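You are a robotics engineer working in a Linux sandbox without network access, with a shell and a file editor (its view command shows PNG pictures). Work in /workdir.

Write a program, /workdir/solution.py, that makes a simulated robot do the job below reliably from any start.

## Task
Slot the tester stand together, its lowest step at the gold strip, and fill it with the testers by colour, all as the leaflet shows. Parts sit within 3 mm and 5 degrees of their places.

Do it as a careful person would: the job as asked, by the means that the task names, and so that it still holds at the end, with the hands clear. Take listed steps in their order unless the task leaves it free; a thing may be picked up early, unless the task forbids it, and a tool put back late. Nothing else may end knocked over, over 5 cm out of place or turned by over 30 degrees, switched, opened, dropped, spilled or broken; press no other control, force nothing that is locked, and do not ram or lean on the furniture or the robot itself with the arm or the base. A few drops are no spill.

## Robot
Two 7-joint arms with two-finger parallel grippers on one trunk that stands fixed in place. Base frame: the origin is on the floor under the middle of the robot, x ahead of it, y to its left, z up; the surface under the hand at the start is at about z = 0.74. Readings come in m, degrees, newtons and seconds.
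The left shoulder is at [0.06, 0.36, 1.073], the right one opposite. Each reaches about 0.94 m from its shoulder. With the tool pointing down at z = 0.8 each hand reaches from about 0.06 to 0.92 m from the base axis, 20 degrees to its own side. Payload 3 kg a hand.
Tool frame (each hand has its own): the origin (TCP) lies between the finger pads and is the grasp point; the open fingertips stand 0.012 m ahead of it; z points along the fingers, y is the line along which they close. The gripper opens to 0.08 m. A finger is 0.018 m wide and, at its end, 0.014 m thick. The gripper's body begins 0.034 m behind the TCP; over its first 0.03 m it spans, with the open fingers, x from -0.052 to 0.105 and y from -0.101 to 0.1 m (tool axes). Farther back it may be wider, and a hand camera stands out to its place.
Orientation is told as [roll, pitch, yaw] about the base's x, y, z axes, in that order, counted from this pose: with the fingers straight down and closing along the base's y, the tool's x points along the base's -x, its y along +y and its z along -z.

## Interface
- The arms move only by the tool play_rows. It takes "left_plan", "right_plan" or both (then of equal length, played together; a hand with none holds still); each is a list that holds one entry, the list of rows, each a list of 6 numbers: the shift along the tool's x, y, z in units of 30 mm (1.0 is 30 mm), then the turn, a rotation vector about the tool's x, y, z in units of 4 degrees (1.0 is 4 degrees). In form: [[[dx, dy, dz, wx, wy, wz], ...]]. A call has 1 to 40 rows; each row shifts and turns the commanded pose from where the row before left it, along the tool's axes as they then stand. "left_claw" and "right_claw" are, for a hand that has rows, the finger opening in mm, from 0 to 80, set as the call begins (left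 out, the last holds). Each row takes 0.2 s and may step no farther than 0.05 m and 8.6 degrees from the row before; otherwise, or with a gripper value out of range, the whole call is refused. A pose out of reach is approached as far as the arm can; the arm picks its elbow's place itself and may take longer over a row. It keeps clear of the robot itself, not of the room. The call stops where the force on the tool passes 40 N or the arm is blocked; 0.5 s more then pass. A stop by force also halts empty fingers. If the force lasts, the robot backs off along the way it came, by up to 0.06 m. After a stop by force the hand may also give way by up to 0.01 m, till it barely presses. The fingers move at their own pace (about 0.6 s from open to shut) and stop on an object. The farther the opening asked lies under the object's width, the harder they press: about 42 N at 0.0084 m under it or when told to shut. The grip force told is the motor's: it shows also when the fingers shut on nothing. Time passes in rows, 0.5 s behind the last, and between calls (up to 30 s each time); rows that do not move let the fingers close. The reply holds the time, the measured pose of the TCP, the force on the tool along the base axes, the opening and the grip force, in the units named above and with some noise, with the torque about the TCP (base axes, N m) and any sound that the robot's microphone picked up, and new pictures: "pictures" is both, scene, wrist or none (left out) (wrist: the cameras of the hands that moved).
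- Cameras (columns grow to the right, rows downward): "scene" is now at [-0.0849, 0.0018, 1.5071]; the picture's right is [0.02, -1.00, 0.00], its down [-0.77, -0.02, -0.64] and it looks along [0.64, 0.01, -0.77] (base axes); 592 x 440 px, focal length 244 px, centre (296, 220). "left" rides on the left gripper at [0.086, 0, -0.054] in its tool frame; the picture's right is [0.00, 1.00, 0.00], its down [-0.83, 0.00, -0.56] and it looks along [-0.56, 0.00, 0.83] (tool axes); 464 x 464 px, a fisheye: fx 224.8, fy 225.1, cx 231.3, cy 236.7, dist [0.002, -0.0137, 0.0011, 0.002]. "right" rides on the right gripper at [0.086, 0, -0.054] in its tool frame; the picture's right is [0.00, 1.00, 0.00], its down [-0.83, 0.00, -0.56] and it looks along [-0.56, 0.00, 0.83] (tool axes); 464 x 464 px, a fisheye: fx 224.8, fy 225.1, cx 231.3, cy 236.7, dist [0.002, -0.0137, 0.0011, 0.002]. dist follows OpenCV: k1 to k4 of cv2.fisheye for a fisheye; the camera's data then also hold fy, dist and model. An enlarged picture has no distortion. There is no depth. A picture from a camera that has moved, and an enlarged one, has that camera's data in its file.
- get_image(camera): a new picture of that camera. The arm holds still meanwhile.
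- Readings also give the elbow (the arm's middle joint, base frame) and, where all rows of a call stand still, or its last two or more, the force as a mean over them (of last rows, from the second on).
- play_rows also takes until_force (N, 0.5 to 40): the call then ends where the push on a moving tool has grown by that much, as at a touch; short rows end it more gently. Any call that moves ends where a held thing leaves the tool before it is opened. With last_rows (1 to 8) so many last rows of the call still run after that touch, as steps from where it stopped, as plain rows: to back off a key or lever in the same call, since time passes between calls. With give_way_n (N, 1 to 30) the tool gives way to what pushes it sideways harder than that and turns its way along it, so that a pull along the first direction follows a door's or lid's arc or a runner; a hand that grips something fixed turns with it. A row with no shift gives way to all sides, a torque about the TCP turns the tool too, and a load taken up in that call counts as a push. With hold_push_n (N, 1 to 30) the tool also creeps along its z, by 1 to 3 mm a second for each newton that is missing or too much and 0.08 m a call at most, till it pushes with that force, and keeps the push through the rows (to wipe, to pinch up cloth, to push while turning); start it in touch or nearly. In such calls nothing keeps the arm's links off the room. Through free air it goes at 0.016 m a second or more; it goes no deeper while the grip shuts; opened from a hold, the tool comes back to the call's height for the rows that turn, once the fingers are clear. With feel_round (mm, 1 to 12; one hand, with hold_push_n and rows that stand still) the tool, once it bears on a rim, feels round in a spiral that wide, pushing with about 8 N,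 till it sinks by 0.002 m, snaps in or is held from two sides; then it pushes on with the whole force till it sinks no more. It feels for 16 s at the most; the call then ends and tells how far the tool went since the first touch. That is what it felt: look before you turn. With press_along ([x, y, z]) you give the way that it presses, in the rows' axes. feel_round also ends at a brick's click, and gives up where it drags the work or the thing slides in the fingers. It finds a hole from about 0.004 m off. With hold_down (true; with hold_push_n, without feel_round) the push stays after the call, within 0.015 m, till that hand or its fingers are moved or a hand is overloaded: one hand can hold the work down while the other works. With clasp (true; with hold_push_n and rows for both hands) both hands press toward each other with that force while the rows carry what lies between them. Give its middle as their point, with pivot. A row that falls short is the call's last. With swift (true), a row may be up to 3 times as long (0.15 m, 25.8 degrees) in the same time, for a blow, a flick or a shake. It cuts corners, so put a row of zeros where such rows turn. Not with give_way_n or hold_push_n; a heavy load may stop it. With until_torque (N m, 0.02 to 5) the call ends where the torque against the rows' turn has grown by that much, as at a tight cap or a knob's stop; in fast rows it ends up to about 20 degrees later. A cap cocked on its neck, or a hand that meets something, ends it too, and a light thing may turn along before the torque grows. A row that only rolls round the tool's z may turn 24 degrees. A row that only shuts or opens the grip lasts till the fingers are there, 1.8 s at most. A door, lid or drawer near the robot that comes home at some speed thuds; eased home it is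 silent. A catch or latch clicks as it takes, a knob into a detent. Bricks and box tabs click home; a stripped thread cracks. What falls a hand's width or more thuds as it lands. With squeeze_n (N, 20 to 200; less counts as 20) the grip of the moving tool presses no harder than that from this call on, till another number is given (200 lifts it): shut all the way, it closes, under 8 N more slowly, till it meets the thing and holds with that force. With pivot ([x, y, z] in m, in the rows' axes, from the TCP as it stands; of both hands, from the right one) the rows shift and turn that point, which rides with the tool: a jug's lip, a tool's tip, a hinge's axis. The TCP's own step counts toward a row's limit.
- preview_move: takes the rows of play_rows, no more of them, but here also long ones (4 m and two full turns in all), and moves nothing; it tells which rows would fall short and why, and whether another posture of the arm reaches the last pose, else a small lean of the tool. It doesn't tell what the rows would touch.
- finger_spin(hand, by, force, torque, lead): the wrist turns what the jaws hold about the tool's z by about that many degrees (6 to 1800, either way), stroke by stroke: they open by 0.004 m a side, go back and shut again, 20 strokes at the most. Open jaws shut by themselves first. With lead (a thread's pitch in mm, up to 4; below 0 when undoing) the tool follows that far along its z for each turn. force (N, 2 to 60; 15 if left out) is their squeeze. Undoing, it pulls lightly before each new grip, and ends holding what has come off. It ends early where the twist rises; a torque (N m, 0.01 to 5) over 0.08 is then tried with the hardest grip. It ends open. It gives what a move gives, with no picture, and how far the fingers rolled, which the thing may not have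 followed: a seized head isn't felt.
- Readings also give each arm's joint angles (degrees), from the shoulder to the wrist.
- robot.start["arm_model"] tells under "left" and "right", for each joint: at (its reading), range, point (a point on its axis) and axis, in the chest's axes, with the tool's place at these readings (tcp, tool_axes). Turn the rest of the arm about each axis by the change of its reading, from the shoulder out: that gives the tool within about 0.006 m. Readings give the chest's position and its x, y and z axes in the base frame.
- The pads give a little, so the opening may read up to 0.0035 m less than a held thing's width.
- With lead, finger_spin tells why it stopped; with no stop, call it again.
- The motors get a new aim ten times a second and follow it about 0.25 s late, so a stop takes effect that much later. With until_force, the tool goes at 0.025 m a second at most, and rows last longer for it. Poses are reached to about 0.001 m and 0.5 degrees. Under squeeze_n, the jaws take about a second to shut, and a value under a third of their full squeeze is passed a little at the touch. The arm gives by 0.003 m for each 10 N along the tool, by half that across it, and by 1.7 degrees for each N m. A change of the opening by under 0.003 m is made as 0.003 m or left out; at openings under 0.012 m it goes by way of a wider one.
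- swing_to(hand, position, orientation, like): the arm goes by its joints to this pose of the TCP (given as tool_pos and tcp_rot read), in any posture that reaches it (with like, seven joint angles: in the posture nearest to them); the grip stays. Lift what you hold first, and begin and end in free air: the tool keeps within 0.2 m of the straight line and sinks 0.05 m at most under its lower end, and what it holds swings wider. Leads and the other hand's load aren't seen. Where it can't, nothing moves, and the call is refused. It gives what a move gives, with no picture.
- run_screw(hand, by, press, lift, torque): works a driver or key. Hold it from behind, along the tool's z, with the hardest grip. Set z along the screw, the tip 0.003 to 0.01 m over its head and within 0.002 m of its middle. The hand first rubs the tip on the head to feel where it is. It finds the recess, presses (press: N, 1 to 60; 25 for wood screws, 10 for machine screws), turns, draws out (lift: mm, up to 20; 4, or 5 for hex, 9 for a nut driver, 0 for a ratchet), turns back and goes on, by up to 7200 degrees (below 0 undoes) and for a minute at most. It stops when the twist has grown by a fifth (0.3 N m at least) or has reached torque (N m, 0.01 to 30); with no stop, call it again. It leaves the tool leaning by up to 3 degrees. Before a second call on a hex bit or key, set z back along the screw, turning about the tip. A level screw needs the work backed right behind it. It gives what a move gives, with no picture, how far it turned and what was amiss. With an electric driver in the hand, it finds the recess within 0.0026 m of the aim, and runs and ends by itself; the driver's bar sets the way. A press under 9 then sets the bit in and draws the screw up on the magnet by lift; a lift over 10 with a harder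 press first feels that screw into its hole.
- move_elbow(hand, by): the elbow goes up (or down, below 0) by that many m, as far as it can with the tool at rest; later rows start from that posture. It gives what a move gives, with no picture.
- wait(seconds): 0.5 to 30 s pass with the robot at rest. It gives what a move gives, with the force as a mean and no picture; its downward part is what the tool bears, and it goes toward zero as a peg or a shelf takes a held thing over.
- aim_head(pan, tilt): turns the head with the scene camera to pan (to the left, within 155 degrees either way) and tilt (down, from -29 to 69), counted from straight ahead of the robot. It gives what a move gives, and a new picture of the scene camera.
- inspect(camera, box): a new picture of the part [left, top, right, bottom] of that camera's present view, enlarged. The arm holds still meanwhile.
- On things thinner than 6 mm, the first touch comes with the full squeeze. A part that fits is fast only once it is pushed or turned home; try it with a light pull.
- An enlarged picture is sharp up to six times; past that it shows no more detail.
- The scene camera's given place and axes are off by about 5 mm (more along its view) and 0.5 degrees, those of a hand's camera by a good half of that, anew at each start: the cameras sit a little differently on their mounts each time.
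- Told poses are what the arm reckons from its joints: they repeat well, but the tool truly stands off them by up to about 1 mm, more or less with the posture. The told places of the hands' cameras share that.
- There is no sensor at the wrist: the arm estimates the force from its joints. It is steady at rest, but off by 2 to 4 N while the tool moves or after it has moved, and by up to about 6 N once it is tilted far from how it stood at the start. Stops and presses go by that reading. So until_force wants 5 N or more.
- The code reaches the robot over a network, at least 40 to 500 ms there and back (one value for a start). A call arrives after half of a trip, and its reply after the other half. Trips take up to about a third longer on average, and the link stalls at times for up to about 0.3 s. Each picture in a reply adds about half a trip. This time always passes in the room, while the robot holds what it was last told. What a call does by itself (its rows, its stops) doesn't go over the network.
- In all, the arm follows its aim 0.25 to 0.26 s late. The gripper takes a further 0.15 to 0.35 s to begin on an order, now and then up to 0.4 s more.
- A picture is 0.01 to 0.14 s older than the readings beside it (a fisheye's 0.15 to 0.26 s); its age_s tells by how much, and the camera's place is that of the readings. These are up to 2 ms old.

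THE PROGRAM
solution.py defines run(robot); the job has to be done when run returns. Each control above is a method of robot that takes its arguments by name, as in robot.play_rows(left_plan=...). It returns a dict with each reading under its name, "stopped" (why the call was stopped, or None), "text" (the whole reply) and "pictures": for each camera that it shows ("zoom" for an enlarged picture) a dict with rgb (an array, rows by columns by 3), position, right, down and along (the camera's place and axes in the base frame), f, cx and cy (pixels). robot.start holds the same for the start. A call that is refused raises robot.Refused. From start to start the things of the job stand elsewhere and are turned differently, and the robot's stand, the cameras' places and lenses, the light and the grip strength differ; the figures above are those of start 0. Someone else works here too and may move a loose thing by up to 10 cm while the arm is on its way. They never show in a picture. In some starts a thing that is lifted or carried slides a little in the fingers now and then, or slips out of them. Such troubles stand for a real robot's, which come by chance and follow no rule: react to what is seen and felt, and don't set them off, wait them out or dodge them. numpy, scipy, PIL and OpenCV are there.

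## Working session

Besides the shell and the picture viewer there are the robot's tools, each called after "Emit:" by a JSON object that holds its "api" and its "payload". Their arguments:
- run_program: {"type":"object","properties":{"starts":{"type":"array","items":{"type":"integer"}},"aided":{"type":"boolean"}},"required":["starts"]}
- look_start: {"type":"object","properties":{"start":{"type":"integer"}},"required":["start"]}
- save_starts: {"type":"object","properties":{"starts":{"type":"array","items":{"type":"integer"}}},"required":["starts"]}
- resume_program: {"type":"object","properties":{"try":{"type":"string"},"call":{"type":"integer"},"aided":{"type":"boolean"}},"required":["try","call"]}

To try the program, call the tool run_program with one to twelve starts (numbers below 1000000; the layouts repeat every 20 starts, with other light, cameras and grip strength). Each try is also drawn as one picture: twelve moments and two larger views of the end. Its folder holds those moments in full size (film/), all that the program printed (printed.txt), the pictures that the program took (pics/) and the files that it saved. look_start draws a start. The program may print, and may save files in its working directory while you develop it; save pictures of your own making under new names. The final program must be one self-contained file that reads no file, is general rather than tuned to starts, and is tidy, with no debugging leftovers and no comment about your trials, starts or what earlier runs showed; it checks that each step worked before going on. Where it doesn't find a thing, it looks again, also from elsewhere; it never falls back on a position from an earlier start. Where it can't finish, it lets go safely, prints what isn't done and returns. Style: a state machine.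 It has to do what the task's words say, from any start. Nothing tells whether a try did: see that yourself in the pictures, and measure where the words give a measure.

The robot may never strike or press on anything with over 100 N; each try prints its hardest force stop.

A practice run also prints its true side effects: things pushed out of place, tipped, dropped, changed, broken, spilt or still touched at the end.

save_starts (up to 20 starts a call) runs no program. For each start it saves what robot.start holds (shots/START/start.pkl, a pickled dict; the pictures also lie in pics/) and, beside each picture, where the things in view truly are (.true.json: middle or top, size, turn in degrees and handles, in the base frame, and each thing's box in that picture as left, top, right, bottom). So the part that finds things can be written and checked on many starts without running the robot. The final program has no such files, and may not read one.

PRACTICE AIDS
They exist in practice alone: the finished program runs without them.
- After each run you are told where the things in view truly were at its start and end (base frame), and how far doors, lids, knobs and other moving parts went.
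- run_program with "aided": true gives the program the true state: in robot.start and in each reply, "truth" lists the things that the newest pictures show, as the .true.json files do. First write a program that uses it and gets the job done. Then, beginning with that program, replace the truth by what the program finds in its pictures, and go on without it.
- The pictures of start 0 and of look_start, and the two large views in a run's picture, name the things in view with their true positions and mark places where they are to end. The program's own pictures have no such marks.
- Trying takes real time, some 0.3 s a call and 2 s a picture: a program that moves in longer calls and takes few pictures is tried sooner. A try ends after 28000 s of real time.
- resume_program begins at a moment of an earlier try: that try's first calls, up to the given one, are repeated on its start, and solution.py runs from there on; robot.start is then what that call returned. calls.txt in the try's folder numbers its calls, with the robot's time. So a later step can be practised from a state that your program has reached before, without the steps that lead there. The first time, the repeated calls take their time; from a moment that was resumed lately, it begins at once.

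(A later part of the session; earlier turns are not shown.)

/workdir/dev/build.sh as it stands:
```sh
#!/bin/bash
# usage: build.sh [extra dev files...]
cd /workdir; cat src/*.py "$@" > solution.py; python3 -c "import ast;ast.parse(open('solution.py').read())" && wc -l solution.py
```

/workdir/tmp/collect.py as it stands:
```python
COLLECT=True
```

```bash
cd /workdir; cat src/70_job.py
```

```text
# ---------------------------------------------------------------------------------------------------
# The job
# ---------------------------------------------------------------------------------------------------

MOST_STEPS = 120    # for the whole job
DRAG_PUSH = 16      # N on the plinth while it is drawn over the table
SEARCH_SPOTS = ((400, -480), (400, 480), (640, -520), (640, 520), (400, -170), (400, 170), (720, -170), (720, 170))
SEARCH_HEIGHT = 270
HOME_WITHIN = 4.0   # how far over its seat a thing may be let go
# For a thing that has caught: its shift in each next try, along it and across it.
RETRY_SHIFTS = ((0, 0), (0, 0), (0, 1), (0, -1), (1.2, 0), (-1.2, 0), (0, 2), (0, -2), (2.2, 0), (-2.2, 0))


class Job:
    """A state machine: each state is a method that returns the next one."""

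    def __init__(self, robot):
        self.link = Link(robot)
        self.left, self.right = self.arms = [Arm(self.link, side) for side in ("left", "right")]
        self.world = World()
        self.planner = Planner(self.world, self.arms)
        self.head_eye = View(robot.start["pictures"]["scene"]).eye
        self.scene_correction = np.eye(4)
        self.plan = None
        self.workplace = None  # where the plinth is to be drawn
        self.surveyed = False
        self.doubted = []      # the testers that were looked at again after the stand was filled
        self.steps = 0

    def run(self):
        state = self.survey
        while state:
            try:
                state = state()
            except (Stopped, self.link.robot.Refused):
                state = self.recover

    # -- States -------------------------------------------------------------------------------------

    def survey(self):
        """Find the things from the head, and set all three cameras right against the plinth."""
        world = self.world
        whole, *scene = self.scene_views()
        world.table = table_outline(whole)
        for thing in (world.plinth, world.rack, world.leaflet):
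            world.find(thing, scene)
        if world.plinth.local is None and not self.look_for([world.plinth]):
            return self.finish
        for arm in self.arms:
            self.calibrate(arm)
        self.scene_correction, _ = fit_camera([scene], world.plinth.pose, (5, 5, 7, 0.5, 0.5, 0.5), 0.3, world.solids([world.plinth]))
        for thing in world.things[1:]:
            world.find(thing, scene, upright=True)
        self.look_for(world.missing(), from_head=False)
        self.workplace = self.planner.workplace()
        self.surveyed = True
        return self.choose

    def choose(self):
        """Plan the next step."""
        world, planner = self.world, self.planner
        world.note_losses()
        self.plan, waiting = None, world.waiting()
        self.steps += 1
        if self.steps > MOST_STEPS or any(thing.failures >= MOST_FAILURES for thing in waiting):
            return self.finish
        if not waiting:
            return self.review
        thing, sign, free = waiting[0], world.sign, self.free_arms()
        for held in world.held():
            if held is thing or held is not sign:
                return self.choose_for_held(held, held is thing and self.workplace is None)
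        if world.sought():
            return self.search
        if self.workplace is not None:
            way = planner.plinth_way(self.workplace, planner.plan_drag(self.workplace, free)[1])
            return self.clear(way, 12, world.loose_testers(), free) or self.draw_plinth
        if thing is world.brace and sign.parent not in self.arms:  # it is in the hand's way
            self.plan = planner.plan(sign, free, [])
            return self.take if self.plan else self.failed(thing)
        self.plan = planner.plan_seating(thing, free)
        if self.plan:
            return self.take
        others = [tester for tester in world.loose_testers() if tester is not thing]
        self.plan = planner.plan_seating(thing, self.arms, others)
        if self.plan and self.plan.arm not in free:
            return self.hand_over
        if self.plan:
            return self.clear(planner.hand_space(self.plan), 30, others, free) or self.failed(thing)
        thing.failures += 1
        if not thing.is_round or max(planner.seating_room(thing, arm, [world.plinth.pose])[0] for arm in free) < LEAST_ROOM:
            self.workplace = planner.workplace()
            return self.choose
        reach = planner.plan(thing, free, [], ignoring=others)
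        return self.set_aside(thing, free) or reach and self.clear(planner.hand_space(reach), 30, others, free) or self.choose

    def choose_for_held(self, thing, seating):
        """Plan where a thing that is in the fingers goes."""
        planner = self.planner
        self.plan = planner.plan_held(thing, planner.seat_goals(thing), True) if seating else None
        if self.plan:
            return self.put
        thing.failures += seating
        if thing is self.world.sign:
            return self.hand_over
        self.plan = planner.plan_held(thing, planner.spare_goals(thing), False)
        return self.lay_down if self.plan else self.finish

    def clear(self, space, gap, testers, arms):
        """Plan to set aside a tester that is within gap of the points in space, the nearest first; None if none can be."""
        gaps = {tester: clearance(space, moved(tester.shape.solids, tester.pose)) for tester in testers}
        for tester in sorted(testers, key=gaps.get):
            if gaps[tester] < gap and self.set_aside(tester, arms, space):
                return self.take
        return None

    def set_aside(self, thing, arms, keep_clear=()):
        """Plan to put a tester elsewhere on the table: out of the way, or where an arm can take it; None if it can't be."""
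        self.plan = self.planner.plan(thing, arms, self.planner.spare_goals(thing, keep_clear))
        return self.take if self.plan else None

    def failed(self, thing):
        thing.failures += 1
        if self.plan and self.plan.thing is thing:
            thing.bad_tries += ((self.plan.arm, self.plan.grip, self.plan.turn),)
        return self.choose

    def search(self):
        """Look for a thing that is not where it was."""
        thing = self.world.sought()
        for arm in self.arms:
            arm.glide(raised(arm.aim, max(0, TABLE_Z + SEARCH_HEIGHT - arm.aim[2, 3])))
        dropped_board = thing in self.world.racked and thing.lost_at is not None
        if not (self.look_for_board(thing) if dropped_board else self.look_for([thing])):
            thing.failures += MOST_FAILURES // 3
        return self.choose

    def relocate(self):
        """The plinth or the rack doesn't show where it was: look for both from the head."""
        world, views = self.world, self.scene_views()[1:]
        for base in (world.plinth, world.rack):
            world.find_loaded(base, views, world.measure(base, views))
        return self.failed(self.plan.thing)

    def draw_plinth(self):
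        """Draw the plinth over the table by one of its slots, to where all its seats are in reach."""
        world, plinth = self.world, self.world.plinth
        arm, hook = self.planner.plan_drag(self.workplace, self.free_arms())
        plinth.failures += 1
        if not arm or plinth.failures > MOST_FAILURES:
            self.workplace = None
            return self.choose
        hover = raised(plinth.pose @ hook, 110)
        self.park(self.other(arm))
        self.travel(arm, hover)
        view = arm.look(hover, opening=80)
        if world.track_around(self.workplace[:3, 3], view, plinth) and distance(raised(plinth.pose @ hook, 110), hover) < 10:
            arm.glide(raised(plinth.pose @ hook, 12), step=25, rest=1)
            arm.glide(raised(plinth.pose @ hook, -3), until_force=8)
            arm.drag((self.workplace - plinth.pose)[:2, 3], DRAG_PUSH)
            plinth.set(shift(*(arm.pose - plinth.pose @ hook)[:2, 3]) @ plinth.pose)
            world.track(plinth, arm.look(raised(arm.aim, 100)))
        self.workplace = self.planner.workplace()
        return self.choose

    def take(self):
        """Look at the thing from close above, grip it and lift it."""
        world, plan = self.world, self.plan
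        arm, thing = plan.arm, plan.thing
        self.park(self.other(arm))
        hover = self.hover_over(plan)
        self.travel(arm, hover)
        view = arm.look(hover, opening=plan.grip.opening)
        if not world.track_around(hover[:3, 3], view, thing.parent or thing):
            if thing.parent is world.rack:
                return self.relocate
            thing.forget()
            return self.failed(thing)
        if distance(self.hover_over(plan), hover) > 15 or not self.planner.is_clear(plan) or not self.grasp(plan):
            return self.failed(thing)
        arm.glide(raised(arm.aim, 25), step=10)
        return self.choose if plan.goal is None else self.put if plan.seating else self.lay_down

    def hand_over(self):
        """Pass the sign to the other hand."""
        sign = self.world.sign
        giver, taker = sign.parent, self.other(sign.parent)
        meeting = shift(470, 0, 960) @ turn(z=90 if giver is self.right else -90)
        self.park(taker)
        self.travel(giver, meeting @ inverse(sign.local))
        if not self.world.measure_hold(sign, self.with_side_view(giver.look(meeting @ inverse(sign.local)), giver, sign)):
            return self.failed(sign)
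        plan = Plan(sign, taker, sign.grips[0], 180)
        hover = self.hover_over(plan)
        self.travel(taker, hover @ shift(z=-60))
        view = taker.look(hover, opening=plan.grip.opening)
        hand = moved(fingers(giver.gap) + PALM, giver.pose)
        sign.set(fit_pose(SIGN, [view], sign.pose, (2, 2, 1.5, 0.3, 0.5, 0.5), hand).pose, giver)
        leaver = taker
        if self.grasp(plan):
            giver.set_fingers(plan.grip.opening + 10)
            leaver = giver
        leaver.glide(leaver.aim @ shift(z=-100))
        self.park(leaver)
        return self.choose if leaver is giver else self.failed(sign)

    def put(self):
        """Carry the thing over its seat, line it up by the camera, slide it down and let go."""
        world, plan = self.world, self.plan
        arm, thing = plan.arm, plan.thing
        self.park(self.other(arm))
        goal = expected = world.plinth.pose @ plan.goal
        self.travel(arm, raised(goal, thing.depth + 40) @ inverse(thing.local))
        for stage in range(2):
            low = raised(goal, thing.depth + 14) @ inverse(thing.local)
            if stage:
                arm.glide(raised(low, arm.aim[2, 3] - low[2, 3]), raised(low, 20), step=30)
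                arm.glide(low, until_force=9)
            view = arm.look()
            if not world.track(world.plinth, view):
                return self.relocate
            if thing is world.brace and world.note_perched(world.cheeks, view):
                return self.failed(thing)
            if not world.measure_hold(thing, self.with_side_view(view, arm, thing)):
                return self.failed(thing)
            goal = world.measure_seat(thing, plan.goal, view)
            if distance(goal, expected) > 12:
                return self.failed(thing)
        height = self.slide_in(plan, goal)
        if height > HOME_WITHIN:
            thing.catches += 1
            if height < thing.depth:  # set straight again, it comes out without lifting what it is caught in
                arm.glide(raised(goal, height) @ inverse(thing.local), until_force=9)
            arm.glide(raised(arm.aim, thing.depth + 20), step=10)
            return self.failed(thing)
        arm.set_fingers(plan.grip.release)
        thing.parent, thing.local = world.plinth, plan.goal
        return self.check

    def check(self):
        """Back away and see whether the thing stands in its seat."""
        world, plan = self.world, self.plan
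        arm, thing = plan.arm, plan.thing
        for _ in range(2):
            view = arm.look(raised(arm.aim, 55), step=20)
            world.track(world.plinth, view)
            fit = world.measure_seated(thing, self.with_side_view(view, arm, thing))
            if fit.quality > 0.45 and thing.is_seated_at(fit.pose):
                return self.choose
        if fit.quality > 0.45:
            thing.set(fit.pose)
        else:
            thing.forget()
        return self.failed(thing)

    def review(self):
        """Look the filled stand over with all three cameras, and go closer to a tester that doesn't show in its seat."""
        world = self.world
        seated = [thing for thing in world.testers if thing.parent is world.plinth]
        for arm in self.arms:
            self.park(arm)
        views = [self.stand_view(arm, seated) for arm in (None, *self.arms)]
        for thing in seated:
            fit = world.measure_seated(thing, views)
            if thing not in self.doubted and not (fit.quality > 0.5 and thing.is_seated_at(fit.pose)):
                self.doubted.append(thing)
                self.plan = plan = self.planner.plan_seating(thing, self.arms, seated)
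                if plan:
                    self.travel(plan.arm, raised(world.plinth.pose @ plan.goal @ plan.grip.tool, 45))
                    return self.check
        return self.finish

    def lay_down(self):
        """Stand the held thing on the table, or back in the rack."""
        plan = self.plan
        arm, thing = plan.arm, plan.thing
        self.park(self.other(arm))
        self.travel(arm, raised(plan.goal, thing.depth + 40) @ inverse(thing.local))
        self.world.measure_hold(thing, [arm.look()])
        if arm.is_empty:
            return self.failed(thing)
        arm.glide(*[raised(plan.goal, thing.depth + height) @ inverse(thing.local) for height in (40, 6)], step=30)
        arm.glide(raised(plan.goal, -4) @ inverse(thing.local), until_force=9)
        arm.set_fingers(plan.grip.release)
        self.world.set_down(thing, plan.goal)
        arm.glide(raised(arm.aim, 55), step=20)
        return self.choose

    def recover(self):
        """After a stop or a refusal: see what the hands still hold, and start the step anew."""
        self.steps += 5
        self.link.call("wait", seconds=1)  # till the fingers have come to rest
        for arm in self.arms:
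            arm.aim = arm.pose
        if self.steps > MOST_STEPS + 20:
            return self.report
        if not self.surveyed:
            return self.survey if self.steps < MOST_STEPS else self.finish
        return self.failed(self.plan.thing) if self.plan else self.choose

    def finish(self):
        """Set down what the hands still hold, and take them away."""
        self.world.note_losses()
        for thing in self.world.held():
            self.plan = self.planner.plan_held(thing, self.planner.spare_goals(thing), False)
            if self.plan:
                return self.lay_down
        for arm in self.arms:
            self.park(arm)
        return self.report

    def report(self):
        undone = [thing.name for thing in self.world.unseated()]
        print("Not done: " + ", ".join(undone) if undone else "The stand is built and filled.")

    # -- Moves --------------------------------------------------------------------------------------

    def other(self, arm):
        return self.right if arm is self.left else self.left

    def free_arms(self):
        return [arm for arm in self.arms if not self.world.children(arm)]

    def arm_near(self, spot):
        return min(self.free_arms(), key=lambda arm: np.linalg.norm(arm.chain.shoulder[:2] - spot))

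    def travel(self, arm, goal):
        """Rise, and swing over to a pose at or above the goal."""
        if distance(arm.aim, goal) > 3 or angle_between(arm.aim, goal) > 2:
            for _ in range(3):  # the arm picks its own posture as it rises, and the swings depend on that
                start, swings = self.planner.route(arm, goal)
                if distance(start, arm.aim) < 2:
                    break
                arm.glide(start)
            for poses, joints in swings:
                arm.swing(poses, joints)

    def park(self, arm):
        """Take a hand to its own side, from where its camera overlooks the table."""
        side = 1 if arm is self.left else -1
        yaw = 42 if self.world.children(arm) else 72  # a held board hides what lies straight ahead
        pose = tool_pose((360, side * 600, 1130), -side * yaw, 28)
        if distance(arm.aim, pose) > 10:
            self.travel(arm, pose)

    def hover_over(self, plan):
        """The pose over the grip at which the fingertips are well above the thing and any tester."""
        top = max(apply(plan.thing.pose, plan.thing.shape.skin)[:, 2].max() - 40 * (plan.thing.shape is CHEEK), TABLE_Z + 90)
        return raised(plan.pick, top + 30 - plan.pick[2, 3])

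    def grasp(self, plan):
        """Go down from the hover and shut the fingers; tells whether they hold the thing."""
        arm, grip, hover = plan.arm, plan.grip, self.hover_over(plan)
        arm.glide(hover, raised(plan.pick, min(36, hover[2, 3] - plan.pick[2, 3])), step=25)
        arm.glide(plan.pick, until_force=10)
        if distance(arm.pose, plan.pick) < 4:
            arm.set_fingers(0)
            if abs(arm.gap + 0.8 - grip.width) < 2.5:
                plan.thing.hold(arm, grip, plan.thing.pose @ turn(z=plan.turn))
                return True
            arm.set_fingers(grip.opening)
        arm.glide(hover)
        return False

    def slide_in(self, plan, goal):
        """Lower the held thing to its goal; tells how far short of that it stays."""
        arm, thing = plan.arm, plan.thing
        aside = shift(*RETRY_SHIFTS[thing.catches % len(RETRY_SHIFTS)])
        way = [*(thing.entry or [shift(z=thing.depth + 6)]), shift(z=-2.5)]
        way = [goal @ aside @ pose @ inverse(thing.local) for pose in way]
        arm.glide(way[0], rest=1)
        arm.glide(*way[1:], until_force=14 if thing in self.world.shelves else 9)
        height = self.height_left(arm, thing, goal)
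        if HOME_WITHIN < height < thing.depth + 3 and thing.is_round:
            arm.feel_for_pocket()
        elif HOME_WITHIN < height < thing.bite:
            arm.glide(raised(goal, -4) @ inverse(thing.local), until_force=22)
        else:
            return height
        return self.height_left(arm, thing, goal)

    def height_left(self, arm, thing, goal):
        """How far a held thing stands over its goal; a flat part is measured anew, since it may turn in the fingers."""
        if arm.is_empty or not (thing.is_round or self.world.measure_hold(thing, self.with_side_view(arm.look(), arm, thing))):
            return np.inf
        return thing.height_over(thing.pose, goal)

    # -- Looks --------------------------------------------------------------------------------------

    def head_view(self):
        return View(self.link.call("aim_head", pan=0, tilt=50)["pictures"]["scene"], self.scene_correction)

    def scene_views(self):
        """The head's whole view, and the table's left and right half enlarged, with the arms out of the way."""
        for arm in self.arms:
            self.park(arm)
        whole = self.head_view()
        halves = [np.array([(200, y, TABLE_Z) for y in ys] + [(950, y, 900) for y in ys]) for ys in ((-20, 580), (-580, 20))]
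        return [whole] + [self.link.close_up("scene", whole, half) for half in halves]

    def stand_view(self, arm, things, hand=()):
        """The stand and the things, enlarged from afar by an arm's camera or (None) by the head's."""
        whole = arm.look() if arm else self.head_view()
        points = np.concatenate([apply(thing.pose, 1.1 * thing.shape.skin) for thing in (*things, self.world.plinth)])
        return self.world.align(self.link.close_up(arm.side if arm else "scene", whole, points, [*hand, *whole.hand]))

    def with_side_view(self, view, arm, thing):
        """An upright board is edge-on to the hand that works it: add a view from the head or the other hand."""
        if thing not in self.world.racked:
            return [view]
        other, pose = self.other(arm), thing.pose
        eyes = {None: self.head_eye, other: other.pose[:3, 3]}
        looker = max(eyes, key=lambda looker: abs(unit(eyes[looker] - pose[:3, 3]) @ pose[:3, 1]))
        return [view, self.stand_view(looker, [thing], arm.solids)]

    def look_at(self, arm, point, yaw, height):
        self.park(self.other(arm))
        self.travel(arm, self.planner.viewpoint(arm, point, yaw, height))
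        return arm.look()

    def look_for(self, things, from_head=True):
        """Look from the head and then from place after place, till the things are found; tells whether they are."""
        for spot in [None] * from_head + list(SEARCH_SPOTS):
            if all(thing.local is not None for thing in things):
                break
            views = self.scene_views()[1:] if spot is None else [self.look_at(self.arm_near(spot), spot, 0, SEARCH_HEIGHT)]
            for thing in self.world.missing():
                self.world.find(thing, views, upright=thing.lost_at is None and not thing.failures)
        return all(thing.local is not None for thing in things)

    def look_for_board(self, board):
        """Look from two sides and from the head at where a board was lost, then elsewhere; tells whether it is found."""
        for pose in (board.lost_at, self.world.rack.pose, self.world.plinth.pose):
            arm = self.arm_near(pose[:2, 3])
            views = [self.look_at(arm, pose[:2, 3] + (0, side * 110), -side * 60, SEARCH_HEIGHT) for side in (1, -1)]
            self.park(arm)
            if self.world.find_board(board, [*views, self.stand_view(None, [self.world.rack])], pose):
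                return True
        return False

    def calibrate(self, arm):
        """Set a hand's camera right by looking at the plinth from three sides."""
        plinth = self.world.plinth
        for height in (200, 230, 180):
            shots = [[self.look_at(arm, plinth.pose[:3, 3], yaw, height)] for yaw in (-40, 40, 120)]
            correction, fit = fit_camera(shots, plinth.pose, (4, 4, 4, 0.4, 0.4, 0.4), 8, self.world.solids([plinth]))
            if fit.quality > 0.85:
                arm.camera_correction = correction
                plinth.set(fit.pose)
                return
            self.world.find(plinth, shots[-1])


def run(robot):
    Job(robot).run()
```

```bash
cd /workdir; cat src/60_planning.py src/40_arms.py
```

```text
# ---------------------------------------------------------------------------------------------------
# Planning: which arm, which grip, which way
# ---------------------------------------------------------------------------------------------------

LEAST_ROOM = 5.0    # degrees to a joint's end
LEAST_GAP = 3.0     # between the hand and what it must not touch; less for a thing that is hard to get at
RULED_OUT = -99.0
HOOK = tool_pose((1.7, 0, -4.7), 0, -35) @ shift(9, 0, -12)  # the open fingertips with their edges in a slot
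SEAT_TURNS = {0: 0.0, 12: 0.15, -12: 0.15, 24: 0.4, -24: 0.4}  # a tester goes in with the camera toward the gold strip


def spread(points, poses):
    return points @ poses[:, :3, :3].transpose(0, 2, 1) + poses[:, None, :3, 3]


@dataclass
class Plan:
    """One thing's way: the arm takes it, turned by turn, with the grip, and sets it at the goal."""
    thing: Thing
    arm: Arm
    grip: Grip
    turn: float
    goal: np.ndarray = None  # on the plinth if seating, else in the base frame
    seating: bool = False

    @property
    def pick(self):
        return self.thing.pose @ turn(z=self.turn) @ self.grip.tool


class Planner:
    def __init__(self, world, arms):
        self.world, self.arms = world, arms

    def room(self, arm, poses):
        """The joints' room at each pose and on the way down to it, and the postures there."""
        poses = np.array(poses)
        joints, room = arm.chain.solve(np.concatenate([poses, raised(poses, 120)]))
        return room.reshape(2, -1).min(0), joints[:len(poses)]

    def rate(self, arm, poses, opening, solids, failures=0):
        """How well the arm can work at each pose, from 0 to 2; far below 0 where it can't."""
        room, joints = self.room(arm, poses)
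        merits, reached = np.full(len(room), RULED_OUT), room > LEAST_ROOM
        if reached.any():
            solids = solids + [other.chain.upper_arm for other in self.arms if other is not arm]
            skins = spread(hand_skin(opening), np.array(poses)[reached])
            gaps = np.minimum(clearance(skins, solids), clearance(arm.chain.limbs(joints[reached]), solids) - Chain.LIMB_RADIUS)
            across = np.maximum(-np.array(poses)[reached, 1, 3] * np.sign(arm.chain.shoulder[1]) - 80, 0)
            merit = np.minimum(room[reached], 30) / 30 + np.minimum(gaps, 15) / 15 - across / 250
            clear = (gaps > max(0, LEAST_GAP - failures / 2)) & (skins[..., 2].min(1) > TABLE_Z + 1)
            merits[reached] = np.where(clear, merit, RULED_OUT)
        return merits

    def seat_goals(self, thing):
        """The poses on the plinth in which a thing may be seated, with their costs."""
        if thing.is_round:
            return [(thing.seat @ turn(z=90 + yaw), cost) for yaw, cost in SEAT_TURNS.items()]
        return [(thing.seat @ turn(z=yaw), yaw / 600) for yaw in thing.turns]

    def plan(self, thing, arms, goals, seating=False, ignoring=()):
        """The best plan that brings a thing to one of the goals, or None."""
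        solids = self.world.solids([thing, *ignoring, *self.world.held()])
        base = self.world.plinth.pose if seating else np.eye(4)
        best, best_merit = None, RULED_OUT / 2
        for arm in arms:
            for grip in [grip for grip in thing.grips if grip.lying == thing.is_lying]:
                picks = [thing.pose @ turn(z=yaw) @ grip.tool for yaw in thing.turns]
                takes = self.rate(arm, picks, grip.opening, solids, thing.failures)
                takes -= [angle_between(arm.aim, pick) / 500 for pick in picks]
                takes -= [sum(0.3 * (1 + (tried is grip and abs(yaw - turned) < 40)) for by, tried, turned in thing.bad_tries if by is arm)
                          for yaw in thing.turns]
                puts = np.zeros(1)
                if goals and takes.max() > RULED_OUT / 2:
                    puts = self.rate(arm, [base @ goal @ grip.tool for goal, _ in goals], grip.release, solids)
                    puts -= [cost for _, cost in goals]
                merit = takes.max() + puts.max() - grip.cost - distance(arm.aim, picks[0]) / 3000
                if merit > best_merit:
                    goal = goals[puts.argmax()][0] if goals else None
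                    best, best_merit = Plan(thing, arm, grip, thing.turns[takes.argmax()], goal, seating), merit
        return best

    def plan_seating(self, thing, arms, ignoring=()):
        return self.plan(thing, arms, self.seat_goals(thing), True, ignoring)

    def plan_held(self, thing, goals, seating):
        """The best way to set a thing at one of the goals as it sits in the fingers, or None."""
        arm, grip = thing.parent, thing.grip
        base = self.world.plinth.pose if seating else np.eye(4)
        poses = [base @ goal @ inverse(thing.local) for goal, _ in goals]
        merits = self.rate(arm, poses, grip.release, self.world.solids(self.world.held())) - [cost for _, cost in goals]
        return Plan(thing, arm, grip, 0, goals[merits.argmax()][0], seating) if merits.max() > RULED_OUT / 2 else None

    def is_clear(self, plan):
        solids = self.world.solids([plan.thing])
        return self.rate(plan.arm, [plan.pick], plan.grip.opening, solids, plan.thing.failures)[0] > RULED_OUT

    def hand_space(self, plan):
        """Points on the hand where the plan takes its thing, and where it seats it."""
        poses = [plan.pick] + ([self.world.plinth.pose @ plan.goal @ plan.grip.tool] if plan.seating else [])
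        return spread(hand_skin(plan.grip.opening), np.array(poses)).reshape(-1, 3)

    def seating_room(self, thing, arm, bases):
        """The joints' room for seating a thing with the arm, at each pose of the plinth."""
        goals, grips = [goal for goal, _ in self.seat_goals(thing)], thing.grips
        if thing.is_round:
            goals, grips = goals[:1], grips[:1]
        elif thing.local is not None and thing.parent not in self.arms:
            grips = [grip for grip in grips
                     if self.room(arm, [thing.pose @ turn(z=yaw) @ grip.tool for yaw in thing.turns])[0].max() > LEAST_ROOM]
        if not grips:
            return np.full(len(bases), RULED_OUT)
        poses = [base @ goal @ grip.tool for base in bases for goal in goals for grip in grips]
        return self.room(arm, poses)[0].reshape(len(bases), -1).max(1)

    def can_seat(self, thing, arm):
        """Whether the arm can work at the thing's seat, once no loose tester is in the way."""
        world, grips = self.world, [grip for grip in thing.grips if not grip.lying]
        poses = [world.plinth.pose @ goal @ grip.tool for goal, _ in self.seat_goals(thing) for grip in grips]
        return self.rate(arm, poses, grips[0].release, world.solids([thing, *world.loose_testers(), *world.held()])).max() > RULED_OUT

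    def spare_goals(self, thing, keep_clear=()):
        """Free places from where an arm can seat the thing later, with their costs."""
        world, foot = self.world, thing.shape.skin[:, 2].min()
        solids = world.solids([thing])
        spots = [shift(*spot, TABLE_Z) for spot in grid(np.arange(320, 720, 25), np.arange(-450, 451, 25))]
        footprint = thing.shape.skin[::6] * (1 + thing.is_lying, 1 + thing.is_lying, 0) + (0, 0, 15)
        skins = spread(footprint, np.array(spots))
        gaps = clearance(skins, solids)
        if len(keep_clear):
            gaps = np.minimum(gaps, cKDTree(keep_clear[:, :2]).query(skins[..., :2])[0].min(1))
        takers = [arm for arm in self.arms if self.can_seat(thing, arm)] or self.arms
        costs = [min(distance(spot, frame(arm.chain.shoulder)) for arm in takers) for spot in spots]
        costs = np.maximum(np.array(costs) - 700, 0) / 50 - np.minimum(gaps, 70) / 40
        costs += [np.interp(distance(spot, thing.pose), (0, 60, 800), (2, 0, 1)) for spot in spots]
        best = [i for i in np.argsort(costs) if gaps[i] > 22 and world.on_table(skins[i, ::4], 20)][:40]
        yaws = (0, 90, 180, 270) if thing.is_round else (0, 180)
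        goals = [(raised(spots[i], -foot) @ turn(z=yaw), costs[i]) for i in best for yaw in yaws]
        if thing in world.racked:  # a board stands safest in its own slot
            goals += [(world.slot_of(thing) @ turn(z=yaw), -10.0) for yaw in thing.turns]
        if thing.fallen:  # one that can't be stood up yet is laid with its top toward the robot
            goals += [(spots[i] @ turn(z=yaw) @ thing.fallen.rest, costs[i] + 3) for i in best for yaw in (150, 180, 210)]
        return goals

    def plinth_way(self, goal, hook=None):
        """Points that the plinth covers on its way to a pose, with the hand that draws it by the hook."""
        start, points = self.world.plinth.pose, slab(-135, 135, -112, 112, -14, 15)
        poses = [shift(*(share * (goal - start)[:3, 3])) @ start for share in np.linspace(0, 1, 8)]
        if hook is not None:
            points = np.r_[points, apply(hook, hand_skin(80))]
        return spread(points, np.array(poses)).reshape(-1, 3)

    def workplace(self):
        """The nearest pose to which the plinth can be drawn so that all the seats are in reach; None if it is there."""
        world = self.world
        fixed = world.solids([world.plinth, *world.children(world.plinth), *world.testers])
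        offsets = sorted(grid(np.arange(-300, 101, 20), np.arange(-160, 161, 20)), key=np.linalg.norm)
        bases = [shift(*offset) @ world.plinth.pose for offset in offsets]
        least = min(12.0, clearance(self.plinth_way(bases[0]), fixed) - 2)
        bases = bases[:1] + [base for base in bases[1:] if world.on_table(apply(base, border(135, 112, 0)[::5]), 5)
                             and clearance(self.plinth_way(base), fixed) > least]
        best, best_room = None, RULED_OUT
        for batch in [bases[:1]] + [bases[k:k + 25] for k in range(1, len(bases), 25)]:
            rooms = np.min([np.max([self.seating_room(thing, arm, batch) for arm in self.arms], 0)
                            for thing in world.waiting()], 0)
            for base, room in zip(batch, rooms):
                if room > best_room + 1:
                    best, best_room = base, room
                if room > (LEAST_ROOM + 4 if base is bases[0] else LEAST_ROOM + 12):
                    return None if base is bases[0] else base
        return None if best is bases[0] else best

    def plan_drag(self, goal, arms):
        """The arm and the tool's pose on the plinth for drawing it to a pose by one of its slots, or two Nones."""
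        plinth = self.world.plinth
        y = 5 + np.copysign(23, (inverse(plinth.pose) @ goal)[1, 3])  # a finger lies against the slot's leading end
        hooks = np.array([shift(x, y) @ turn(z=yaw) @ HOOK for x in (-CHEEK_X, CHEEK_X) for yaw in (0, 180)])
        for ignoring in ((), self.world.loose_testers()):
            solids = self.world.solids([plinth, *ignoring])
            merits = np.array([sum(self.rate(arm, base @ hooks, 80, solids) for base in (plinth.pose, goal)) for arm in arms])
            arm, hook = np.unravel_index(merits.argmax(), merits.shape)
            if merits.max() > RULED_OUT / 2:
                return arms[arm], hooks[hook]
        return None, None

    def viewpoint(self, arm, point, yaw, height):
        """A pose within reach from which the hand's camera, turned by yaw from the arm's bearing, sees the point."""
        way = np.array(point[:2]) - arm.chain.shoulder[:2]
        yaw = np.degrees(np.arctan2(way[1], way[0])) + yaw * (1 if arm.side == "right" else -1)
        spots = [point[:2] - unit(way) * back for back in range(0, 400, 20)]
        poses = [tool_pose((*spot, TABLE_Z + height), yaw, -10) @ shift(x=-25) for spot in spots]
        return poses[int(np.argmax(np.minimum(self.rate(arm, poses, 80, self.world.solids()), 1.4)))]

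    def route(self, arm, goal):
        """The lowest clear way over to the goal: the pose to rise to, and for each swing its poses and last posture."""
        held = self.world.children(arm)
        skin = np.concatenate([hand_skin(round(arm.gap))[::3]] + [apply(thing.local, thing.shape.skin) for thing in held])
        solids = self.world.solids(held)
        for other in self.arms:
            if other is not arm:
                solids += other.solids
        shares = np.linspace(0, 1, 25)
        best, best_gap = None, -np.inf
        for stations in self.ways(arm, goal):
            joints = np.concatenate([a + shares[:, None] * (b - a) for (_, a), (_, b) in zip(stations, stations[1:])])
            tools = arm.chain.forward(joints)[0]
            skins = spread(skin, tools)
            gaps = np.minimum(clearance(skins, solids), skins[..., 2].min(1) - TABLE_Z)
            gaps = np.minimum(gaps, clearance(arm.chain.limbs(joints), solids) - Chain.LIMB_RADIUS + 10)
            gap = (gaps - np.interp(np.linspace(0, 1, len(gaps)), (0, 0.2, 0.8, 1), (18, 35, 35, 18))).min()
            if gap > best_gap:
                best, best_gap = (stations, joints, tools), gap
            if gap > 0:
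                break
        stations, joints, tools = best
        swings = []
        for first, (end, last) in zip(range(0, len(tools), 25), stations[1:]):
            leg = tools[first:first + 25, :3, 3]
            strays = np.linalg.norm(leg - leg[0] - shares[:, None] * (leg[-1] - leg[0]), axis=1).max() > 150
            if strays or leg[:, 2].min() < min(leg[0, 2], leg[-1, 2]) - 35:
                swings.append((tools[first + 3:first + 13:3], joints[first + 12]))
                first += 12
            swings.append(([*tools[first + 3:first - first % 25 + 24:3], end], last))
        return stations[0][0], swings

    def ways(self, arm, goal):
        """Ever higher ways to the goal, straight or by way of the arm's own side, as lists of (pose, posture)."""
        heights = np.arange(min(arm.aim[2, 3], goal[2, 3]) // 25 * 25, 1250, 25)
        columns = []
        for pose, guess in ((arm.aim, arm.joints), (goal, None)):
            poses = [raised(pose, max(0, height - pose[2, 3])) for height in heights]
            joints, room = arm.chain.solve(poses, guess)
            highest = np.maximum.accumulate(np.where(room > 2, np.arange(len(poses)), 0))
            columns.append([(poses[k], joints[k]) for k in highest])
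        for height, start, end in zip(heights, *columns):
            yield [start, end]
            if height > 1050:
                hub = frame((420, 0.5 * arm.chain.shoulder[1], height), end[0][:3, :3])
                joints, room = arm.chain.solve([hub], end[1])
                if room[0] > 2:
                    yield [start, (hub, joints[0]), end]

# ---------------------------------------------------------------------------------------------------
# Driving the robot
# ---------------------------------------------------------------------------------------------------

class Stopped(Exception):
    """A move that should have been free met something, or lost what it carried."""


class Link:
    """The robot's controls, and its latest readings."""

    def __init__(self, robot):
        self.robot, self.reply = robot, robot.start

    def call(self, control, **arguments):
        self.reply = getattr(self.robot, control)(**arguments)
        return self.reply

    def close_up(self, camera, whole, points, hand=()):
        """The part of a camera's whole view that shows the points, enlarged."""
        pixels = np.clip(whole.pixels(points), 0, whole.size)
        reply = self.robot.inspect(camera=camera, box=[int(value) for value in (*pixels.min(0), *pixels.max(0))])
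        return View(reply["pictures"]["zoom"], inverse(whole.told) @ whole.pose, hand)


class Arm:
    """One arm: its readings, its moves, its camera and what it holds."""

    def __init__(self, link, side):
        start = link.robot.start
        chest = frame(np.array(start["chest position"]) * 1000, np.array(start["chest axes"]).T)
        self.link, self.side = link, side
        self.chain = Chain(start["arm_model"][side], chest)
        self.aim = self.pose
        self.camera_correction = np.eye(4)

    def reading(self, name):
        return np.array(self.link.reply[f"{self.side}_{name}"], float)

    @property
    def pose(self):
        axes = Rotation.from_euler("xyz", self.reading("tcp_rot"), degrees=True).as_matrix()
        return frame(self.reading("tool_pos") * 1000, axes) @ DOWN

    @property
    def joints(self):
        return self.reading("joint angles")

    @property
    def gap(self):
        return float(self.reading("finger_gap")) * 1000

    @property
    def is_empty(self):
        """Whether the fingers have shut on nothing."""
        return self.gap < 2

    @property
    def solids(self):
        """The hand and the forearm."""
        limbs = [Solid(frame(middle), np.full(3, 50.0)) for middle in self.chain.limbs(self.joints[None])[0]]
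        return moved(fingers(self.gap) + PALM + CAMERA_AND_WRIST, self.pose) + limbs

    def play(self, rows, opening=None, **options):
        """Play rows of changes in mm and degrees; tells whether they ran to their end."""
        if opening is not None:
            options[f"{self.side}_claw"] = float(opening)
        rows = (np.array(rows) / (30, 30, 30, 4, 4, 4)).tolist()
        return not self.link.call("play_rows", **{f"{self.side}_plan": [rows]}, **options)["stopped"]

    def glide(self, *poses, step=45, rest=0, **options):
        """Go through the poses in straight lines; with until_force, tells whether the tool met nothing."""
        rows, here = [], self.aim
        for pose in poses:
            change = change_of(inverse(here) @ pose)
            count = int(max(np.linalg.norm(change[:3]) / step, np.linalg.norm(change[3:]) / 8)) + 1
            stations = [nudge(change * k / count) for k in range(count + 1)]
            rows += [change_of(inverse(a) @ b) for a, b in zip(stations, stations[1:])]
            here = pose
        rows += [np.zeros(6)] * rest
        through = all(self.play(rows[k:k + 40], **options) for k in range(0, len(rows), 40))
        self.note_arrival(here)
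        if not through and "until_force" not in options:
            raise Stopped(self.link.reply["stopped"])
        return through

    def set_fingers(self, opening):
        self.play([np.zeros(6)], opening)

    def feel_for_pocket(self):
        """Push down lightly and feel round till the held thing sinks in."""
        self.play([np.zeros(6)] * 3, hold_push_n=10, feel_round=3, press_along=(-self.aim[2, :3]).tolist())
        self.aim = self.pose

    def drag(self, way, push):
        """Press the fingertips on what they touch, and draw it along the way (x, y) in short steps."""
        goal = self.pose[:2, 3] + way
        for _ in range(int(np.linalg.norm(way) / 8) + 12):
            force, left = self.reading("contact_force")[2], goal - self.pose[:2, 3]
            if np.linalg.norm(left) < 3:
                break
            along = unit(left) * min(np.linalg.norm(left), 8) * (force > 0.7 * push)
            step = np.r_[along, np.clip((force - push) / 3.5, -5, 2)]
            self.aim = shift(*step) @ self.aim
            if not self.play([np.r_[step @ self.aim[:3, :3] / 3, 0, 0, 0]] * 3):
                raise Stopped(self.link.reply["stopped"])
        self.glide(raised(self.pose, 3), raised(self.pose, 20), step=6)

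    def swing(self, poses, joints):
        """Go by the joints to the last of the poses, in free air; through them in rows if the robot finds no way."""
        end = poses[-1]
        angles = Rotation.from_matrix((end @ inverse(DOWN))[:3, :3]).as_euler("xyz", degrees=True)
        try:
            self.link.call("swing_to", hand=self.side, position=(end[:3, 3] / 1000).tolist(),
                           orientation=angles.tolist(), like=np.array(joints).tolist())
            self.note_arrival(end)
        except self.link.robot.Refused:
            self.glide(*poses)
        if self.link.reply["stopped"] or distance(self.pose, end) > 10:
            raise Stopped(self.link.reply["stopped"])

    def note_arrival(self, pose):
        """Rows go on from the pose last commanded, unless the tool was kept from it."""
        miss = change_of(inverse(pose) @ self.pose)
        self.aim = pose if np.linalg.norm(miss[:3]) < 1.5 and np.linalg.norm(miss[3:]) < 0.8 else self.pose

    def look(self, *poses, **options):
        """Go through the poses, come to rest and take a picture."""
        self.glide(*poses, rest=2, pictures="wrist", **options)
        return View(self.link.reply["pictures"][self.side], self.camera_correction,
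                    moved(fingers(self.gap) + PALM, self.pose))
```

```bash
cd /workdir; cat dev/log.py; cat dev/parts_only.py; cat dev/sum.sh; echo COLLECT=False > tmp/collect.py; dev/build.sh dev/log.py dev/drop.py tmp/collect.py dev/parts_only.py
```

```text
# ===================== DEV LOGGING (not part of the final program) =====================
import time as _time, pickle as _pickle, traceback as _tb
_log=open('log.txt','w'); _J=[None]; _n=[0]; _fits=[]; _calls=[0]
np.set_printoptions(precision=1,suppress=True,linewidth=200)
def L(*a):
    t=_J[0].link.reply['time_s'] if _J[0] else 0
    print('%5.1f #%d'%(t,_calls[0]),*a,file=_log,flush=True)
def _six(p): return np.r_[p[:3,3],yaw_of(p)]
_NAMES={id(v):k for k,v in list(globals().items()) if isinstance(v,Shape)}
_fit_pose=fit_pose
def fit_pose(shape,views,pose,prior,blockers=(),pivot=np.eye(4),jumps=2):
    f=_fit_pose(shape,views,pose,prior,blockers,pivot,jumps)
    if hasattr(views[0],'tag'):
      L('      fit',_NAMES.get(id(shape),'group%d'%len(shape.solids)),'pr',prior[0],'d',change_of(inverse(pose@pivot)@f.pose@pivot),'q %.2f'%f.quality,f.count,'%.1f'%f.shown)
      for v in views:
        if not hasattr(v,'ov'): v.ov=cv2.resize((v.rgb[...,::-1]*255).astype(np.uint8),None,fx=2,fy=2,interpolation=cv2.INTER_CUBIC)
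        P,_=shape.edges(apply(inverse(f.pose),v.eye)); P=apply(f.pose,P); ok=np.ones(len(P),bool)
        for s in list(blockers)+v.hand: ok&=~s.hides(v.eye,P+unit(v.eye-P),-0.2)
        for u in (v.pixels(P[ok])+0.5)*2-0.5:
            if 0<=u[0]<v.ov.shape[1]-1 and 0<=u[1]<v.ov.shape[0]-1: v.ov[int(u[1]+.5),int(u[0]+.5)]=(0,255,0) if f.quality>0.5 else (0,0,255)
        _dirty[v.tag]=v
    return f
_dirty={}
def _flush():
    for k,v in _dirty.items(): cv2.imwrite('ov_%03d.jpg'%k,v.ov,[1,88])
    _dirty.clear()
_look=Arm.look
def look(self,*a,**k):
    v=_look(self,*a,**k); v.tag=_calls[0]; L('   LOOK',self.side,v.tag); _snap(v); return v
Arm.look=look
def _snap(v):
    J=_J[0]; W=J.world
    st={'things':[(t.name,None if t.local is None else t.pose,getattr(t.parent,'name',getattr(t.parent,'side',None))) for t in W.things],
        'corr':{a.side:a.camera_correction for a in J.arms},'scene':J.scene_correction,'tools':{a.side:(a.pose,a.gap,a.joints) for a in J.arms},
        'truth':J.link.reply.get('truth')}
    _pickle.dump(st,open('st_%03d.pkl'%_calls[0],'wb'))
_call=Link.call
def call(self,control,**a):
    _flush(); _calls[0]+=1
    try: r=_call(self,control,**a)
    except Exception as e: L('   REFUSED',control,e); raise
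    side=a.get('hand') or ('left' if 'left_plan' in a else 'right')
    if control not in('aim_head','wait'):
        opt={k:v for k,v in a.items() if k in('until_force','hold_push_n','feel_round','left_claw','right_claw')}
        extra=[l for l in r['text'].split('\n') if not l.startswith(('time_s','left_','right_','chest','head pan','stopped in')) and l.strip() and 'joints allow' not in l]
        L('   ',control[:5],side[0],len(a.get(side+'_plan',[[]])[0]),opt or '',np.array(r[side+'_tool_pos'])*1000,np.array(r[side+'_tcp_rot']),'F',np.array(r[side+'_contact_force']),'gap %.1f'%(r[side+'_finger_gap']*1000),('STOP '+r['stopped'].split('; the commanded')[0].split('): ')[-1][:90]) if r['stopped'] else '',' | '.join(extra)[:200])
    return r
Link.call=call
_close=Link.close_up
def close_up(self,camera,*a):
    _calls[0]+=1; v=_close(self,camera,*a)
    if len(a)>2: v.tag=_calls[0]; L('   SIDE',camera,v.tag,'f %.0f'%v.focal[0])
    return v
Link.close_up=close_up
_find=World.find
def find(self,thing,views,near=None,**k):
    r=_find(self,thing,views,near,**k)
    if thing.looks is not None: L('   find',thing.name,r,_six(thing.pose) if r else '','LYING' if r and thing.is_lying else '','near' if near is not None else '')
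    return r
World.find=find
_fb=World.find_board
def find_board(self,b,*a):
    r=_fb(self,b,*a); L('   BOARD',b.name,r,change_of(inverse(self.slot_of(b))@b.pose) if r else ''); return r
World.find_board=find_board
_slide=Job.slide_in
def slide_in(self,plan,goal):
    home=goal@inverse(plan.thing.local); _miss[0]=-1
    r=_slide(self,plan,goal); L('   SLIDE',plan.thing.name,plan.arm.side[0],r<=HOME_WITHIN,'end-home',plan.arm.pose[:3,3]-home[:3,3],'miss %.1f'%_miss[0],'fails',plan.thing.failures); return r
_miss=[0]; _tmiss=Thing.height_over
def miss(self,a,b): _miss[0]=_tmiss(self,a,b); return _miss[0]
Thing.height_over=miss
_seated=World.measure_seated
def measure_seated(self,thing,views):
    r=_seated(self,thing,views); L('   SEATED',thing.name,'q %.2f'%r.quality,'h %.1f'%_tmiss(thing,r.pose,thing.pose)); return r
World.measure_seated=measure_seated
_hold=World.measure_hold
def measure_hold(self,thing,view,*a):
    g=thing.grasped; r=_hold(self,thing,view,*a)
    if thing.local is not None and thing.grasped is not g: L('   SLID',thing.name,change_of(thing.grasped@inverse(g)))
    if not r: L('   HOLD False',thing.name)
    return r
World.measure_hold=measure_hold
Job.slide_in=slide_in
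def _pname(p): return getattr(p,'name',getattr(p,'side',None))
def _save(J):
    st={'things':{t.name:(t.local,_pname(t.parent),t.failures) for t in J.world.things},'corr':[a.camera_correction for a in J.arms],
        'aim':[a.aim for a in J.arms],'scene':J.scene_correction,'table':J.world.table,'workplace':J.workplace,'calls':_calls[0],
        'start':{k:J.link.robot.start[k] for k in('arm_model','chest position','chest axes')}}
    _pickle.dump(st,open('job_%03d.pkl'%_calls[0],'wb'))
def _restore(robot,st):
    robot.start.update(st['start']); robot.start['pictures']=robot.aim_head(pan=0,tilt=50)['pictures']; st['table']=st['table'].reshape(-1,2); J=Job(robot); P={_pname(x):x for x in J.world.things+J.arms}; P[None]=None
    for n,(l,p,f) in st['things'].items(): P[n].local,P[n].parent,P[n].grasped,P[n].grip=l,P[p],l,(P[n].grips or [None])[0]
    for a,c,m in zip(J.arms,st['corr'],st['aim']): a.camera_correction,a.aim=c,m
    J.scene_correction,J.world.table,J.workplace=st['scene'],st['table'],st['workplace']; _calls[0]=st['calls']
    J.survey=J.choose; J.surveyed=True
    return J
def _wrap(name):
    f=getattr(Job,name)
    def g(self,*a,**k):
        p=self.plan; t=_time.process_time()
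        L('STATE',name,*((p.thing.name,p.arm.side,'turn',p.turn,'grip',[i for i,x in enumerate(p.thing.grips) if x is p.grip],'seating',p.seating) if p and name in('take','put') else [getattr(x,'name','') for x in a[:1]]))
        if name=='choose': _save(self)
        r=f(self,*a,**k); _flush()
        if name=='survey': L('workplace',None if self.workplace is None else _six(self.workplace))
        return r
    setattr(Job,name,g)
_fc=fit_camera
def fit_camera(*a):
    c,f=_fc(*a); L('   camera',change_of(c),_six(f.pose),'q %.2f'%f.quality); return c,f
for _s in ('recover','set_aside','look_for','report','survey','choose','take','put','check','hand_over','finish','failed','search','draw_plinth','review','relocate','lost','lay_down'):
    if hasattr(Job,_s): _wrap(_s)
def run(robot):
    _J[0]=_restore(robot,_pickle.loads(RESUME)) if 'RESUME' in globals() else Job(robot)
    if 'dev_setup' in globals(): dev_setup(_J[0])
    try: _J[0].run()
    except BaseException: L(_tb.format_exc()); raise
    finally: _flush()
_waiting=World.waiting
def waiting(self):
    w=_waiting(self)
    return w if (w and not w[0].is_round) else []
World.waiting=waiting
#!/bin/bash
# summary of the logs of run NNN
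for d in /workdir/runs/$1_*; do echo "== $(basename $d) $(tail -1 $d/log.txt | cut -c1-12)"; grep -E "${2:-SLIDE.*False|SLID |SEATED.*(q 0.[0-4]|h ([4-9]|[0-9][0-9]))|HOLD|STOP the force on the tool passed|left the|STATE (failed|recover|search|draw|set_aside)|REFUSED|Traceback|Error|False *(near)?$|heard|sound|thud}" $d/log.txt | cut -c1-${3:-170} | head -${4:-25}; done
2144 solution.py
```

```bash
cd /workdir; grep -H DROP runs/031_*/log.txt
```

```text
runs/031_start200/log.txt: 63.3 #26 DROP left cheek 35.0
runs/031_start202/log.txt: 93.6 #49       fit DROPPER pr 5.0 d [-0.2  2.5 -0.  -0.  -0.   0. ] q 0.96 23 0.1
runs/031_start202/log.txt: 99.5 #53 DROP right cheek 15.0
runs/031_start203/log.txt: 82.5 #31 DROP left cheek 0.0
runs/031_start204/log.txt:169.6 #88       fit DROPPER pr 5.0 d [0. 0. 0. 0. 0. 0.] q 0.00 0 0.0
runs/031_start204/log.txt:175.4 #92 DROP header sign 100.0
runs/031_start205/log.txt:127.9 #79 DROP header sign 60.0
runs/031_start208/log.txt:196.9 #100 DROP cross brace 35.0
runs/031_start211/log.txt: 67.1 #28 DROP left cheek 100.0
runs/031_start212/log.txt:151.9 #81 DROP header sign 0.0
runs/031_start214/log.txt:153.7 #75       fit DROPPER pr 5.0 d [0. 0. 0. 0. 0. 0.] q 0.00 0 0.0
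runs/031_start214/log.txt:161.1 #79 DROP header sign 15.0
runs/031_start215/log.txt: 68.5 #28 DROP left cheek 35.0
runs/031_start217/log.txt: 97.3 #52 DROP right cheek 0.0
runs/031_start218/log.txt: 61.4 #26 DROP left cheek 100.0
```

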